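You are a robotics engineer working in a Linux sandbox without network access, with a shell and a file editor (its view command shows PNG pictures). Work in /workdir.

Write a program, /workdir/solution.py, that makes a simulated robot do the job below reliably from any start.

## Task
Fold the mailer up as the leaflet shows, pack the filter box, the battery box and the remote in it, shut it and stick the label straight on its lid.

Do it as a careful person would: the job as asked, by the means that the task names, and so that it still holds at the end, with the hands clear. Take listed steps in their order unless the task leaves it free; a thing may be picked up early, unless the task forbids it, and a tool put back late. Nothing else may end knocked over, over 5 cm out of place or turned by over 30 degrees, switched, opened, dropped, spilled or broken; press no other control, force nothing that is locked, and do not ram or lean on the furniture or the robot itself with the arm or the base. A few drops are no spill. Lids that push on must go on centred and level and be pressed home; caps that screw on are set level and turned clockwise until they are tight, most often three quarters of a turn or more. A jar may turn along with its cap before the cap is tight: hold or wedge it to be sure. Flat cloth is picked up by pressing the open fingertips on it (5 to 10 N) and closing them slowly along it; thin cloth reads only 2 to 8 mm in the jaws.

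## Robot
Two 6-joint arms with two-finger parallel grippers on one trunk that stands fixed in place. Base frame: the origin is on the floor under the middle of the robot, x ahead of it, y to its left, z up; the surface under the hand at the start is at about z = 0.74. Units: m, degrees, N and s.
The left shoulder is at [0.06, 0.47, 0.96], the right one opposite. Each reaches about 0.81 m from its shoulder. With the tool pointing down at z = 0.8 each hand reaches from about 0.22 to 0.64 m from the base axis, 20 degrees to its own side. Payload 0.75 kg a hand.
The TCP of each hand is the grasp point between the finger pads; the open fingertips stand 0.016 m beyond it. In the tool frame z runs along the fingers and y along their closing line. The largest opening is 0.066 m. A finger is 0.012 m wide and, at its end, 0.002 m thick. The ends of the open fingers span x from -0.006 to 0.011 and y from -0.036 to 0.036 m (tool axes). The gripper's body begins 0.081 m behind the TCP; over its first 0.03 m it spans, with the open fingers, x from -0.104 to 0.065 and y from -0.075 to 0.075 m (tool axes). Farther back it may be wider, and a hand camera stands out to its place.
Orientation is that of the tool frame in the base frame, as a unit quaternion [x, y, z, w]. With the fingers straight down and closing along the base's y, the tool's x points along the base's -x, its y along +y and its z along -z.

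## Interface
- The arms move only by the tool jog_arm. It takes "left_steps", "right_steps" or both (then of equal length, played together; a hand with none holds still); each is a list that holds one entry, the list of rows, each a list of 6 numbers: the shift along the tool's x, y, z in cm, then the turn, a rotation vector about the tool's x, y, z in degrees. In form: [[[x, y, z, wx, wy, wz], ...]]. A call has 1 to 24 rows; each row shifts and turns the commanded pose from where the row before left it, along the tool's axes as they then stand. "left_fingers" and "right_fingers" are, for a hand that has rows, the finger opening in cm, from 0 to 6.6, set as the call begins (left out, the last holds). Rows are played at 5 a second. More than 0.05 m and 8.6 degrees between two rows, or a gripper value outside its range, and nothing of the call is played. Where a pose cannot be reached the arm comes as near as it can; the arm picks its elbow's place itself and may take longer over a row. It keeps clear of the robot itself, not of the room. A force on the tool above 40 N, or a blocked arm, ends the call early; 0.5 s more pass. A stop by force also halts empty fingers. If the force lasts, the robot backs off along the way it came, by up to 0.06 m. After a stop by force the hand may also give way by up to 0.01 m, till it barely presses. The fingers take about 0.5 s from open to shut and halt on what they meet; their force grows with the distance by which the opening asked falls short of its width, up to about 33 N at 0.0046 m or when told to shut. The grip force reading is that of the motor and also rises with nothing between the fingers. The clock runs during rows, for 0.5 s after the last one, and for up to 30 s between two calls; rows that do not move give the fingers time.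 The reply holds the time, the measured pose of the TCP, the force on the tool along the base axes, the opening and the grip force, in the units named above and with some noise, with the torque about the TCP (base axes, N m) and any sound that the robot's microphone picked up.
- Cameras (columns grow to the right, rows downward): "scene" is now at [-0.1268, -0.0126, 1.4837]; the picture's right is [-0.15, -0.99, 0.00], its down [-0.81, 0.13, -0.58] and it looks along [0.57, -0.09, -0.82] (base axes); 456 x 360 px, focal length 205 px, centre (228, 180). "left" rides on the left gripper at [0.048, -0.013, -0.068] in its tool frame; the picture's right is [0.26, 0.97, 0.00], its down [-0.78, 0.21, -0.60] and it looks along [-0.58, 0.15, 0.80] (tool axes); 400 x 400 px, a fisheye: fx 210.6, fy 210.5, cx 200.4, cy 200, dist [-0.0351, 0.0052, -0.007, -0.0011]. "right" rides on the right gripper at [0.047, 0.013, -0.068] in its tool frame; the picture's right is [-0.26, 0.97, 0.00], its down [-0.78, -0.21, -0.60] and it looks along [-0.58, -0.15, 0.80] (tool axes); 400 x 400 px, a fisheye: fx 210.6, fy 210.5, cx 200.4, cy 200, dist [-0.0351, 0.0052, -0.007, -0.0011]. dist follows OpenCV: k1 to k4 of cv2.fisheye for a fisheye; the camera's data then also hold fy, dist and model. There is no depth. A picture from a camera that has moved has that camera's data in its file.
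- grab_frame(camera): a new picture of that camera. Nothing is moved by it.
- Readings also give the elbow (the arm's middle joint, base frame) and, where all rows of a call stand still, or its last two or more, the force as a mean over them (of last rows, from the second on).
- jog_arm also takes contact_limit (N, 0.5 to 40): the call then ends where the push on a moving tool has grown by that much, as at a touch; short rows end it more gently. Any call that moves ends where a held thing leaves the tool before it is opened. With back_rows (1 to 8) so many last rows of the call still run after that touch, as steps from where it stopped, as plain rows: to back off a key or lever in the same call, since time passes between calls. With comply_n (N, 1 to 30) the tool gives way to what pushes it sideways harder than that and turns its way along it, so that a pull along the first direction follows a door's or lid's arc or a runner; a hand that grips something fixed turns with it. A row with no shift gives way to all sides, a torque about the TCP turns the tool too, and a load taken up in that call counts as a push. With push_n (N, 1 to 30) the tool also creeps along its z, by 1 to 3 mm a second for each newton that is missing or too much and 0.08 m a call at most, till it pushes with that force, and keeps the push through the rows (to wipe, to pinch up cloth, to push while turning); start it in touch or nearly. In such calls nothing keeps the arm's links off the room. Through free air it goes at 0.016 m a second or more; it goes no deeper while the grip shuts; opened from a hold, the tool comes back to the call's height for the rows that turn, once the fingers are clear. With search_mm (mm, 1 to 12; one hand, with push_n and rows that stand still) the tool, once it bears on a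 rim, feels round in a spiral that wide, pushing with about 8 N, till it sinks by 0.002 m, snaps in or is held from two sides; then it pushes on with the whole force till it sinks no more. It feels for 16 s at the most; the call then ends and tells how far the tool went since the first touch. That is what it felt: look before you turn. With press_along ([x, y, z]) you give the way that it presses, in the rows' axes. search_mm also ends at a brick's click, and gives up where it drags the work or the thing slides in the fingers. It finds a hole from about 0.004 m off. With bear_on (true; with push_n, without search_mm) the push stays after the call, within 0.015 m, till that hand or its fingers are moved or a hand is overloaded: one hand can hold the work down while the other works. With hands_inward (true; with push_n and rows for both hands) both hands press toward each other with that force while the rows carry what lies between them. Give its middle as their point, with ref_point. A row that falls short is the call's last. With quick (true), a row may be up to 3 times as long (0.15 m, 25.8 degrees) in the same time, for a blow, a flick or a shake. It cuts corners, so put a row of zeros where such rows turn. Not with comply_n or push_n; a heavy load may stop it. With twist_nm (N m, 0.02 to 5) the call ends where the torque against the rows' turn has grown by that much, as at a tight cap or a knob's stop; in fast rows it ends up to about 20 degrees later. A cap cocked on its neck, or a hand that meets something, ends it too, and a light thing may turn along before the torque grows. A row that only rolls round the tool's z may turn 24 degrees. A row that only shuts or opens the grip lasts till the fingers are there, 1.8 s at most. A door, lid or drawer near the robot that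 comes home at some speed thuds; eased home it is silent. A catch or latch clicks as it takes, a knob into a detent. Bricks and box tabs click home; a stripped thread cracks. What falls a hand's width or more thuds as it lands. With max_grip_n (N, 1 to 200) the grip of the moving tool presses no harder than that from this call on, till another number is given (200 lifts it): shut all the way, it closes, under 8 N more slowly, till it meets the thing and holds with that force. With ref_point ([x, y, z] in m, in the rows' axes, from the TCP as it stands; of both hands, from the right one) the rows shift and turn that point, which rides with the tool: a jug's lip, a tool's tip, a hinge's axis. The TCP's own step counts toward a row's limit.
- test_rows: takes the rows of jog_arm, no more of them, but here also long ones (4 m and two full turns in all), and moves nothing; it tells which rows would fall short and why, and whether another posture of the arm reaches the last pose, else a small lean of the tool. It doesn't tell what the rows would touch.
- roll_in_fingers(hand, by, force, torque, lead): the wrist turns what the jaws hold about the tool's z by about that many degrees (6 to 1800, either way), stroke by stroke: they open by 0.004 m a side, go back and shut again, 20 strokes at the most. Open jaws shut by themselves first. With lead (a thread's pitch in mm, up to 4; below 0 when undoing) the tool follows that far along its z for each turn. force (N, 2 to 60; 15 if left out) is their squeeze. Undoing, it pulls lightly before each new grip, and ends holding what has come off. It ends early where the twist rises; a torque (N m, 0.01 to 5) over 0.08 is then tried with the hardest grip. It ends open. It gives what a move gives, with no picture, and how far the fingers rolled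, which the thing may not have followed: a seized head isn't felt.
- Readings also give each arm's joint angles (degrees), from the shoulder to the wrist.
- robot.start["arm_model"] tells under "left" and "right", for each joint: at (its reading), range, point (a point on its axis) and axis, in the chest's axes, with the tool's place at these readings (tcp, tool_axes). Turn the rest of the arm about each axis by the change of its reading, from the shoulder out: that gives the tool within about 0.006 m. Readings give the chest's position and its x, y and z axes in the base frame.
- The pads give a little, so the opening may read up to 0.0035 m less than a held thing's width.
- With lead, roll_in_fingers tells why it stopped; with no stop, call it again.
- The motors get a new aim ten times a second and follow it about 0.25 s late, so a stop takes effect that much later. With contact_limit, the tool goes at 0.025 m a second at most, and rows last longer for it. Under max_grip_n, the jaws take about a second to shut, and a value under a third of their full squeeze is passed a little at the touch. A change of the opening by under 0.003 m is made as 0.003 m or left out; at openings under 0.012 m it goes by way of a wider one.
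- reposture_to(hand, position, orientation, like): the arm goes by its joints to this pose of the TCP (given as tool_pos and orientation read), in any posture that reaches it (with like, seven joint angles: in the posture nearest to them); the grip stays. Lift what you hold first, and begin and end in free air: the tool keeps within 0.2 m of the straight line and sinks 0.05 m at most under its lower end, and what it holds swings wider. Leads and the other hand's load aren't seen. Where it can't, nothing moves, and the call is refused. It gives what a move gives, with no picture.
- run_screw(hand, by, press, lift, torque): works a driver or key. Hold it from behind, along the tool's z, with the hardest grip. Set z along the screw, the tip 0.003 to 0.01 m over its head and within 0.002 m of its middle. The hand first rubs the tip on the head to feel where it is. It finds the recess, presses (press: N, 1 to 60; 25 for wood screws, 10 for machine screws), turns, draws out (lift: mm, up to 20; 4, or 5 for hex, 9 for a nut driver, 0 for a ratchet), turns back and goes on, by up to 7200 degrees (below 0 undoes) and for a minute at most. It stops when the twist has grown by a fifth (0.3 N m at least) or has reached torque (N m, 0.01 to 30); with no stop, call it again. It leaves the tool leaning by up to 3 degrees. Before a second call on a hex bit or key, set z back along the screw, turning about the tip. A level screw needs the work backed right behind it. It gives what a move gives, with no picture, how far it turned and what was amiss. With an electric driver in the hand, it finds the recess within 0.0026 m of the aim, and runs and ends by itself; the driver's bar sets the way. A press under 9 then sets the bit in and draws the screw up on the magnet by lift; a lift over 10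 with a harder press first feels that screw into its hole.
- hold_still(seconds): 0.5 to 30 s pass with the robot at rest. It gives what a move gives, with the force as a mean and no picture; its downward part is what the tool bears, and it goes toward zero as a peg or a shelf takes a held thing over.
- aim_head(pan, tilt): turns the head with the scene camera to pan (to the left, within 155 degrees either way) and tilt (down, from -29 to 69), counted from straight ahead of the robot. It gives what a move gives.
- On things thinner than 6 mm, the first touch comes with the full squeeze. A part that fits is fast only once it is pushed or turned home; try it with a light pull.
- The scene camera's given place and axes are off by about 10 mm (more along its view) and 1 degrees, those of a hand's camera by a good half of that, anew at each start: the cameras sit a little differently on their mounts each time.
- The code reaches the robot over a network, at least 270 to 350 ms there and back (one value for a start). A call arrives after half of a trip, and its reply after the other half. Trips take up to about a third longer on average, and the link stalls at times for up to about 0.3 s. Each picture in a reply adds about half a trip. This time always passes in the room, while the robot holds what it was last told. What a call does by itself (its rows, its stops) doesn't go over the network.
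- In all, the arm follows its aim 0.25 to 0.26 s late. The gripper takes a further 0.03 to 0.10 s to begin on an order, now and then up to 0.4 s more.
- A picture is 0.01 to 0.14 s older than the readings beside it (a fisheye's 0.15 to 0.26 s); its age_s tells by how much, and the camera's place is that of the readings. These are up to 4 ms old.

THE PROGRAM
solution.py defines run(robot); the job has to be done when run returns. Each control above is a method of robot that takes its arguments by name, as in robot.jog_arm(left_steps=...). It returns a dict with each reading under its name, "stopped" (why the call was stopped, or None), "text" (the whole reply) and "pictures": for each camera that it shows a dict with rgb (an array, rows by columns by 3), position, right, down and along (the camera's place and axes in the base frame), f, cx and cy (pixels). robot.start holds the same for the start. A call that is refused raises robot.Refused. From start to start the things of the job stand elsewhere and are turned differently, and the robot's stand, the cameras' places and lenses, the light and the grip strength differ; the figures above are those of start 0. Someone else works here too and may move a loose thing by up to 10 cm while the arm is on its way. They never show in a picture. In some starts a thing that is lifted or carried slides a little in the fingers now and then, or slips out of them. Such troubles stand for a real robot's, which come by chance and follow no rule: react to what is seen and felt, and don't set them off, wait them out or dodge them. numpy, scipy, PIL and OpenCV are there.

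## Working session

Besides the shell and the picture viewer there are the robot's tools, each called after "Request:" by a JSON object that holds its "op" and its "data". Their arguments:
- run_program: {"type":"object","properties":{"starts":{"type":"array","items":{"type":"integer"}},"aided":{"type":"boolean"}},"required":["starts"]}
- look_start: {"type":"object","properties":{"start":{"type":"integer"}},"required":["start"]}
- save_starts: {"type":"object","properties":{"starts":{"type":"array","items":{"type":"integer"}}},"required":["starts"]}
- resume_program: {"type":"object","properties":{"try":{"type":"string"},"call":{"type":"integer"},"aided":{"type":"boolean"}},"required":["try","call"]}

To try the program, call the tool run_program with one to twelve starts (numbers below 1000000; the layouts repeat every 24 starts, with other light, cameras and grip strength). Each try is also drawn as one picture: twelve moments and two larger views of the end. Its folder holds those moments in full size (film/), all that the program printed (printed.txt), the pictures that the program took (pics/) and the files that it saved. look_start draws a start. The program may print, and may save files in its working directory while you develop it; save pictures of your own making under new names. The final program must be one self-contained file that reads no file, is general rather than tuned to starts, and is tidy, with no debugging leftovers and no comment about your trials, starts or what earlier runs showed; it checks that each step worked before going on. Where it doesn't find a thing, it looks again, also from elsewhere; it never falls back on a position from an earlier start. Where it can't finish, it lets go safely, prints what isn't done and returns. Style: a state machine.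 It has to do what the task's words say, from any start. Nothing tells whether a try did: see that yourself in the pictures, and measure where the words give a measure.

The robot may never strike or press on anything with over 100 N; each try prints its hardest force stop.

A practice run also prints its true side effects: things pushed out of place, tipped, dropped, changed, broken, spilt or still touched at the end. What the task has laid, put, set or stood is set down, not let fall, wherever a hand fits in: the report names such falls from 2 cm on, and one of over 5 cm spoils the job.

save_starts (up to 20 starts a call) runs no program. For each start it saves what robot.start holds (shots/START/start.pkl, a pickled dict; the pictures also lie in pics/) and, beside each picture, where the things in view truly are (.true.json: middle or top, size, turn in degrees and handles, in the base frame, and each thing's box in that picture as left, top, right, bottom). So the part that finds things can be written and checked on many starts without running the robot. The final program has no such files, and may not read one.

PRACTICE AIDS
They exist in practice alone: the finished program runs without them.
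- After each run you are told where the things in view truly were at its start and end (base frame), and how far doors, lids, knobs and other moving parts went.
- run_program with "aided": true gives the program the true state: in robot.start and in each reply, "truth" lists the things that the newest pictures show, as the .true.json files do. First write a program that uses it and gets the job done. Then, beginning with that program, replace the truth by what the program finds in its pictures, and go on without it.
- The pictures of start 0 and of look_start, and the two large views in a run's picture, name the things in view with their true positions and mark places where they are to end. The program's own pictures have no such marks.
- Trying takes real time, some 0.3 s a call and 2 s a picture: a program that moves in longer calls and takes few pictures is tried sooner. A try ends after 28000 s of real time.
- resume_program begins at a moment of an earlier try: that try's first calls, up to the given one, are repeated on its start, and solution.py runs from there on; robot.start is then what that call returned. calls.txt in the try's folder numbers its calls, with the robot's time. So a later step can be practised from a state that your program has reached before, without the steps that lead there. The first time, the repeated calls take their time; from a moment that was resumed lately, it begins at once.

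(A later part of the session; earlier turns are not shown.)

```bash
cd /workdir && ls -la . src dev && wc -l src/*.py dev/*.py
```

```text
.:
total 52
drwxr-xr-x 10 agent agent 4096 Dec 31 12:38 .
drwxr-xr-x 22 root  root  4096 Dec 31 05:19 ..
drwxr-xr-x  3 agent agent 4096 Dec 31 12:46 dev
drwxr-xr-x  2 agent agent 4096 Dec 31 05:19 pics
drwxr-xr-x 62 agent agent 4096 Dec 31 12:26 runs
drwxr-xr-x 26 agent agent 4096 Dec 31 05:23 shots
-rw-r--r--  1 agent agent 1156 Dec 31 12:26 solution.py
drwxr-xr-x  2 agent agent 4096 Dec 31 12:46 src
drwxr-xr-x  3 agent agent 4096 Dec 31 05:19 start0
drwxr-xr-x  2 agent agent 4096 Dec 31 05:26 tools
drwxr-xr-x  2 agent agent 4096 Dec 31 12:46 viz

dev:
total 164
drwxr-xr-x  3 agent agent  4096 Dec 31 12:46 .
drwxr-xr-x 10 agent agent  4096 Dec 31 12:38 ..
drwxr-xr-x  2 agent agent  4096 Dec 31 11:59 __pycache__
-rw-r--r--  1 agent agent  2140 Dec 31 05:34 armfit.py
-rw-r--r--  1 agent agent  8830 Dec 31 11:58 bot.py
-rwxr-xr-x  1 agent agent    62 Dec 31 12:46 build
-rw-r--r--  1 agent agent   863 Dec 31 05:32 cam.py
-rw-r--r--  1 agent agent  1265 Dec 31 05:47 carve.py
-rw-r--r--  1 agent agent  2726 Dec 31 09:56 coll.py
-rw-r--r--  1 agent agent  3202 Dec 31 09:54 dry.py
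-rw-r--r--  1 agent agent  3171 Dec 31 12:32 fingerfit.py
-rw-r--r--  1 agent agent   813 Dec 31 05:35 fric.py
-rw-r--r--  1 agent agent  1579 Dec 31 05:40 fric2.py
-rw-r--r--  1 agent agent  1951 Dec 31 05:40 fric3.py
-rw-r--r--  1 agent agent  1665 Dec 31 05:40 fric4.py
-rw-r--r--  1 agent agent  3082 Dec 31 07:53 kin.py
-rw-r--r--  1 agent agent  1384 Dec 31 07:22 lay.py
-rw-r--r--  1 agent agent  1710 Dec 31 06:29 mailer.py
-rw-r--r--  1 agent agent 38862 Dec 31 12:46 main.py
-rwxr-xr-x  1 agent agent   525 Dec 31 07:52 mk
-rwxr-xr-x  1 agent agent   526 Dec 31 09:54 mq
-rwxr-xr-x  1 agent agent   174 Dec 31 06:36 o
-rw-r--r--  1 agent agent  2314 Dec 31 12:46 off.py
-rw-r--r--  1 agent agent  3198 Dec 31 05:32 outline0.py
-rw-r--r--  1 agent agent  3828 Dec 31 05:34 outline1.py
-rw-r--r--  1 agent agent  1746 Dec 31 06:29 room.py
-rw-r--r--  1 agent agent   873 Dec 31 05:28 show.py
-rw-r--r--  1 agent agent  8490 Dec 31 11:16 steps.py

src:
total 56
drwxr-xr-x  2 agent agent  4096 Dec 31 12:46 .
drwxr-xr-x 10 agent agent  4096 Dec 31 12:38 ..
-rw-r--r--  1 agent agent  2907 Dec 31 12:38 1_geometry.py
-rw-r--r--  1 agent agent 13090 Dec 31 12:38 2_arms.py
-rw-r--r--  1 agent agent  5062 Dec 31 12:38 3_mailer.py
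-rw-r--r--  1 agent agent 17803 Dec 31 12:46 4_vision.py
   113 src/1_geometry.py
   271 src/2_arms.py
   112 src/3_mailer.py
   373 src/4_vision.py
    33 dev/armfit.py
   144 dev/bot.py
    15 dev/cam.py
    20 dev/carve.py
    52 dev/coll.py
    50 dev/dry.py
    46 dev/fingerfit.py
    15 dev/fric.py
    28 dev/fric2.py
    35 dev/fric3.py
    26 dev/fric4.py
    56 dev/kin.py
    22 dev/lay.py
    24 dev/mailer.py
   869 dev/main.py
    36 dev/off.py
    47 dev/outline0.py
    50 dev/outline1.py
    25 dev/room.py
    17 dev/show.py
   125 dev/steps.py
  2604 total
```

```bash
cd /workdir && cat src/1_geometry.py src/2_arms.py
```

```text
"""Fold a mailer box, pack three things in it, shut it and stick a label on its lid.

Lengths are in mm, angles in degrees and forces in N. A pose is a 4 x 4 matrix, and the pose
of a hand is that of the point midway between its fingertips.
"""
import itertools
import math
import re
from collections import Counter, namedtuple
from functools import lru_cache

import cv2
import numpy as np
from numpy.linalg import inv, norm
from scipy.spatial import ConvexHull
from scipy.spatial.transform import Rotation

# ---------------------------------------------------------------------------------------------
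# Geometry
# ---------------------------------------------------------------------------------------------

LEFT, RIGHT = HANDS = ("left", "right")
SIDE = {LEFT: 1, RIGHT: -1}
OTHER = {LEFT: RIGHT, RIGHT: LEFT}
TABLE_Z = 740.0


def cos(angle):
    return math.cos(math.radians(angle))


def sin(angle):
    return math.sin(math.radians(angle))


def at(x=0.0, y=0.0, z=0.0):
    return np.array([[1, 0, 0, x], [0, 1, 0, y], [0, 0, 1, z], [0, 0, 0, 1.0]])


def rx(angle):
    c, s = cos(angle), sin(angle)
    return np.array([[1, 0, 0, 0], [0, c, -s, 0], [0, s, c, 0], [0, 0, 0, 1]])


def ry(angle):
    c, s = cos(angle), sin(angle)
    return np.array([[c, 0, s, 0], [0, 1, 0, 0], [-s, 0, c, 0], [0, 0, 0, 1]])


def rz(angle):
    c, s = cos(angle), sin(angle)
    return np.array([[c, -s, 0, 0], [s, c, 0, 0], [0, 0, 1, 0], [0, 0, 0, 1]])


def motion(six):
    """The pose given by a shift and a rotation vector."""
    pose = at(*six[:3])
    pose[:3, :3] = cv2.Rodrigues(np.radians(np.asarray(six[3:], float)))[0]
    return pose


def difference(start, end):
    """The shift and rotation vector that lead from one pose to another, in the first's axes."""
    step = inv(start) @ end
    return np.r_[step[:3, 3], np.degrees(Rotation.from_matrix(step[:3, :3]).as_rotvec())]


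def about(point, turn):
    return at(*point) @ turn @ inv(at(*point))


def apply(pose, points):
    return np.asarray(points) @ pose[:3, :3].T + pose[:3, 3]


def moved_to(pose, point):
    """The pose with its orientation kept and its origin at the point."""
    return at(*(point - pose[:3, 3])) @ pose


def heading(pose):
    return math.degrees(math.atan2(pose[1, 0], pose[0, 0]))


def unit(vectors):
    return vectors / (norm(vectors, axis=-1, keepdims=True) + 1e-12)


def dot(a, b):
    return (a * b).sum(-1)


def grid(*axes):
    return np.array(list(itertools.product(*axes)), float)


def tool(azimuth, tilt, roll=0):
    """A hand that points toward an azimuth, tilted from straight down.

    With no roll the fingers close along a level line and the camera is underneath.
    """
    return rz(azimuth) @ ry(180 - tilt) @ rz(roll)


class Trouble(Exception):
    """A step did not go as it should."""


def require(condition, complaint):
    if not condition:
        raise Trouble(complaint)


# ---------------------------------------------------------------------------------------------
# Arms
# ---------------------------------------------------------------------------------------------

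UPPER_ARM, FOREARM = 305.8, 300.0
TCP_TO_TIP = at(3, 0, 16)
WRIST_TO_TIP = ry(90) @ at(z=199.8) @ TCP_TO_TIP
JOINT_MIN = np.array([-170, -100, 38, -168, -100, -168])
JOINT_MAX = np.array([170, 67, 170, 168, 120, 168])
FRICTION = np.array([0.16, 0.4, 0.28, 0.14, 0.2, 0.18])      # degrees that a joint trails its aim
FRICTION_PER_NM = np.array([0, 0.1, 0.05, 0, 0, 0])
SAG_PER_NM = np.array([0.3, 0.17, 0.1, 0.5, 0.3, 0.5])
OPEN = 66

Waypoint = namedtuple("Waypoint", "pose force joints", defaults=(np.zeros(3), None))


def pressing(pose, down, ahead=0.0):
    """A waypoint at which the fingertips push with the given force."""
    return Waypoint(pose, np.array([ahead, 0.0, -down]))


def shoulder(hand):
    return np.array([60.0, 470.0 * SIDE[hand], 960.0])


def chain(hand, q):
    """The hand's pose, the joints' axes and a point on each axis."""
    s = -SIDE[hand]
    upper = at(*shoulder(hand)) @ rz(s * q[0]) @ ry(q[1] - 78.77)
    fore = upper @ at(UPPER_ARM) @ ry(q[2] - 11.23)
    wrist = fore @ at(FOREARM) @ rx(s * q[3]) @ ry(q[4])
    axes = np.array([(0, 0, s), upper[:3, 1], upper[:3, 1], s * fore[:3, 0], wrist[:3, 1],
                     s * wrist[:3, 0]])
    points = np.array([link[:3, 3] for link in (upper, upper, fore, wrist, wrist, wrist)])
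    return wrist @ rx(s * q[5]) @ WRIST_TO_TIP, axes, points


def postures(hand, pose):
    """The joint angles that reach a pose, with the wrist bent down and with it bent up."""
    s = -SIDE[hand]
    wrist = pose @ inv(WRIST_TO_TIP)
    line = wrist[:3, 3] - shoulder(hand)
    reach = min(norm(line), UPPER_ARM + FOREARM - 1)
    azimuth = math.degrees(math.atan2(line[1], line[0]))
    rise = math.asin(line[2] / norm(line))
    excess = UPPER_ARM ** 2 - FOREARM ** 2
    upper = math.degrees(rise + math.acos((reach ** 2 + excess) / (2 * UPPER_ARM * reach)))
    fore = math.degrees(rise - math.acos((reach ** 2 - excess) / (2 * FOREARM * reach)))
    m = inv(rz(azimuth) @ ry(-fore)) @ wrist
    return [np.r_[s * azimuth, 78.77 - upper, 11.23 + upper - fore,
                  np.degrees([s * math.atan2(bend * m[1, 0], -bend * m[2, 0]),
                              bend * math.acos(np.clip(m[0, 0], -1, 1)),
                              s * math.atan2(bend * m[0, 1], bend * m[0, 2])])]
            for bend in (1, -1)]


def follow(hand, start, goal):
    """Joint angles near `start` that reach the goal; at a joint's limit its turn gives way."""
    q = np.array(start, float)
    limited = np.zeros(6, bool)
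    for _ in range(12):
        pose, axes, points = chain(hand, q)
        limited |= (q < JOINT_MIN) | (q > JOINT_MAX)
        limit = np.where(q - JOINT_MIN < JOINT_MAX - q, JOINT_MIN, JOINT_MAX)
        slopes = np.vstack([0.3 * np.cross(axes, pose[:3, 3] - points).T, axes.T,
                            0.08 * np.eye(6), np.diag(100.0 * limited)])
        errors = np.r_[0.3 * np.degrees(goal[:3, 3] - pose[:3, 3]),
                       pose[:3, :3] @ difference(pose, goal)[3:],
                       0.08 * (start - q), 100.0 * limited * (limit - q)]
        step = np.linalg.lstsq(slopes, errors, rcond=None)[0]
        q += step * min(1, 15 / (abs(step).max() + 1e-9))
        if abs(step).max() < 0.003:
            break
    return q


def torques(hand, q, force=(0, 0, 0)):
    """The joint torques (N m) of the arm's weight, and those that a push of the tips takes."""
    pose, axes, points = chain(hand, q)
    root, elbow, wrist = points[1:4]
    masses = ((1, 0.8, root + 0.68 * (elbow - root)), (2, 0.32, elbow + 0.35 * (wrist - elbow)),
              (3, 0.41, elbow + 0.84 * (wrist - elbow)), (4, 0.11, wrist + 47 * pose[:3, 2]),
              (5, 0.65, wrist + 100 * pose[:3, 2] - 10 * pose[:3, 0]))
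    moments = sum(mass * (centre - points) * (np.arange(6) <= link)[:, None]
                  for link, mass, centre in masses)
    return (dot(axes, np.cross(moments, (0, 0, -9.81))) / 1000,
            dot(axes, np.cross(pose[:3, 3] - points, force)) / 1000)


@lru_cache(maxsize=None)
def hand_parts(gap):
    """Convex hulls round the fingers, their rail, the camera, the bracket and the wrist."""
    fingers = [np.vstack([grid((-width, width), (s * gap / 2, s * (gap / 2 + thickness)), (z,))
                          for width, thickness, z in ((6, 2, 0), (26, 27, -62), (20, 27, -96))])
               for s in (1, -1)]
    body = [grid((-27, 21), (-77, 77), (-96, -126)), grid((21, 62), (-22, 22), (-88, -121)),
            grid((-118, -27), (-24, 24), (-106, -166)), grid((-33, 27), (-30, 30), (-126, -231))]
    return [ConvexHull(corners) for corners in fingers + body]


def rows_between(start, end, step):
    """How many rows it takes to go smoothly from one waypoint to the next."""
    change = difference(start.pose, end.pose)
    return 1 + int(max(norm(change[:3]) / step, norm(change[3:]) / 5,
                       norm(end.force - start.force) / 3))


class Arms:
    """Moves the fingertips along paths, making up for the joints' offsets, sag and friction."""

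    def __init__(self, robot):
        self.robot = robot
        self.reading = robot.start
        self.clicks = 0
        self.offset = {hand: np.zeros(6) for hand in HANDS}
        self.drift = {hand: np.zeros(6) for hand in HANDS}
        self.effort = {hand: np.zeros(6) for hand in HANDS}
        self.commanded = {}
        self.aim = {}
        for hand in HANDS:
            self.settle(hand)

    def call(self, name, **arguments):
        try:
            reply = getattr(self.robot, name)(**arguments)
        except self.robot.Refused as refusal:
            raise Trouble(f"{name} was refused: {refusal}") from refusal
        self.clicks += bool(re.search("heard.*click", reply.get("text", "")))
        if "left_tool_pos" in reply:
            self.reading = reply
        return reply

    def joints(self, hand):
        """The joint angles as read, sharpened by the finer reading of the tool's position."""
        q = np.delete(self.reading[hand + "_joint angles"], 2)
        pose, axes, points = chain(hand, q)
        tcp = (pose @ inv(TCP_TO_TIP))[:3, 3]
        slopes = np.radians(np.cross(axes, tcp - points).T)
        return q + np.linalg.pinv(slopes) @ (1000 * np.array(self.reading[hand + "_tool_pos"]) - tcp)

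    def pose(self, hand):
        return chain(hand, self.joints(hand) + self.offset[hand])[0]

    def gap(self, hand):
        return 1000 * self.reading[hand + "_finger_gap"]

    def reposture(self, hand, q):
        tcp = chain(hand, q)[0] @ inv(TCP_TO_TIP)
        self.call("reposture_to", hand=hand, position=(tcp[:3, 3] / 1000).tolist(),
                  orientation=Rotation.from_matrix(tcp[:3, :3]).as_quat().tolist(),
                  like=np.insert(q, 2, 0).tolist())
        self.commanded[hand] = tcp

    def settle(self, hand):
        """Command the hand to stay where it is, which makes its commanded pose known."""
        q = self.joints(hand)
        self.aim[hand] = Waypoint(self.pose(hand))
        try:
            self.reposture(hand, q - SAG_PER_NM * torques(hand, q)[0])
        except Trouble:
            self.commanded[hand] = chain(hand, q)[0] @ inv(TCP_TO_TIP)

    def joint_commands(self, hand, path):
        """What the soft joints have to be told so that the hand follows the waypoints."""
        commands = []
        previous = self.joints(hand)
        for waypoint in path:
            q = waypoint.joints
            if q is None:
                q = follow(hand, previous + self.offset[hand], waypoint.pose)
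            q = q - self.offset[hand]
            weight, effort = torques(hand, q, waypoint.force)
            travel = q - previous + 0.05 * (effort - self.effort[hand])
            self.effort[hand] = effort
            self.drift[hand] = np.clip(self.drift[hand] + travel / 0.03, -1, 1)
            load = weight - effort
            lead = self.drift[hand] * (FRICTION + FRICTION_PER_NM * abs(load)) - SAG_PER_NM * load
            if not commands:
                commands.append(previous + lead)
            commands.append(q + lead)
            previous = q
        return commands

    def tcp_commands(self, paths):
        """The TCP's commanded poses, one a row, with rows added wherever a joint turns fast."""
        commands = {hand: self.joint_commands(hand, path) for hand, path in paths.items()}
        counts = 1 + np.max([[max(abs(b - a).max() / 10,
                                  norm(difference(chain(hand, a)[0], chain(hand, b)[0])[3:]) / 6)
                              for a, b in zip(qs, qs[1:])]
                             for hand, qs in commands.items()], axis=0).astype(int)
        poses = {}
        for hand, qs in commands.items():
            legs = [np.linspace(a, b, n + 1)[1:] for a, b, n in zip(qs, qs[1:], counts)]
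            poses[hand] = [chain(hand, q)[0] @ inv(TCP_TO_TIP) for q in np.vstack([qs[0], *legs])]
        return poses

    def play(self, paths, gap=None, **options):
        """Play equally long lists of waypoints, one list for each hand that moves."""
        remaining = self.tcp_commands(paths)
        while any(remaining.values()):
            arguments = dict(options)
            for hand, poses in remaining.items():
                stretch = [self.commanded[hand]] + poses[:24]
                rows = np.array([difference(a, b) for a, b in zip(stretch, stretch[1:])])
                arguments[hand + "_steps"] = [(rows / (10, 10, 10, 1, 1, 1)).tolist()]
                if gap is not None:
                    arguments[hand + "_fingers"] = min(float(gap), OPEN) / 10
            reply = self.call("jog_arm", **arguments)
            self.commanded.update({hand: poses[:24][-1] for hand, poses in remaining.items()})
            played = 24
            if reply["stopped"] or "out of reach" in reply["text"]:
                for hand in paths:
                    self.settle(hand)
                slipped = re.search(r"stopped in row (\d+).*left the tool", reply["text"])
                require(slipped, f"an arm was stopped: {reply['stopped'] or 'out of reach'}")
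                played = max(int(slipped.group(1)) - 2, 1)
            remaining = {hand: poses[played:] for hand, poses in remaining.items()}
        self.aim.update({hand: path[-1]._replace(joints=None) for hand, path in paths.items()})

    def move_together(self, routes, step=20, **options):
        """Go straight from pose to pose, `step` mm a row; the hands reach each pose together."""
        paths = {hand: [] for hand in routes}
        starts = [self.aim[hand] for hand in routes]
        for goals in zip(*routes.values()):
            ends = [goal if isinstance(goal, Waypoint) else Waypoint(goal) for goal in goals]
            count = max(rows_between(start, end, step) for start, end in zip(starts, ends))
            for hand, start, end in zip(routes, starts, ends):
                change = difference(start.pose, end.pose)
                paths[hand] += [Waypoint(start.pose @ motion(share * change),
                                         start.force + share * (end.force - start.force))
                                for share in np.linspace(0, 1, count + 1)[1:]]
            starts = ends
        self.play(paths, **options)

    def move(self, hand, *route, **options):
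        self.move_together({hand: route}, **options)

    def fingers(self, hand, gap, force=200):
        """Set the fingers' gap with the hand at rest, and return the gap that they reach."""
        rows = 3 if force == 200 else 7
        self.play({hand: [self.aim[hand]] * rows}, gap=gap, max_grip_n=force)
        return self.gap(hand)

    def swing(self, hand, goal, wrist_up=None, **options):
        """Go straight to a pose through free air, turning the wrist joint by joint."""
        down, up = postures(hand, goal)
        if wrist_up is None:
            wrist_up = abs(down[3]) > 125 or abs(down[5]) > 170
        first, last = self.joints(hand) + self.offset[hand], up if wrist_up else down
        if first[4] * last[4] < 0:
            self.reposture(hand, last - self.offset[hand])
            self.play({hand: [Waypoint(goal)]}, **options)
            return
        start = self.aim[hand]
        count = max(int(abs(last - first).max() / 6) + 1, rows_between(start, Waypoint(goal), 25))
        path = []
        for q, tip in zip(np.linspace(first, last, count + 1)[1:],
                          np.linspace(start.pose[:3, 3], goal[:3, 3], count + 1)[1:]):
            for _ in range(4):
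                pose, axes, points = chain(hand, q)
                slopes = np.cross(axes, pose[:3, 3] - points)[:3].T
                q[:3] += np.degrees(np.linalg.solve(slopes, tip - pose[:3, 3]))
                q[2] = max(q[2], 30)
            path.append(Waypoint(chain(hand, q)[0], joints=q))
        self.play({hand: path}, **options)

    def wait(self, seconds):
        self.call("hold_still", seconds=seconds)
```

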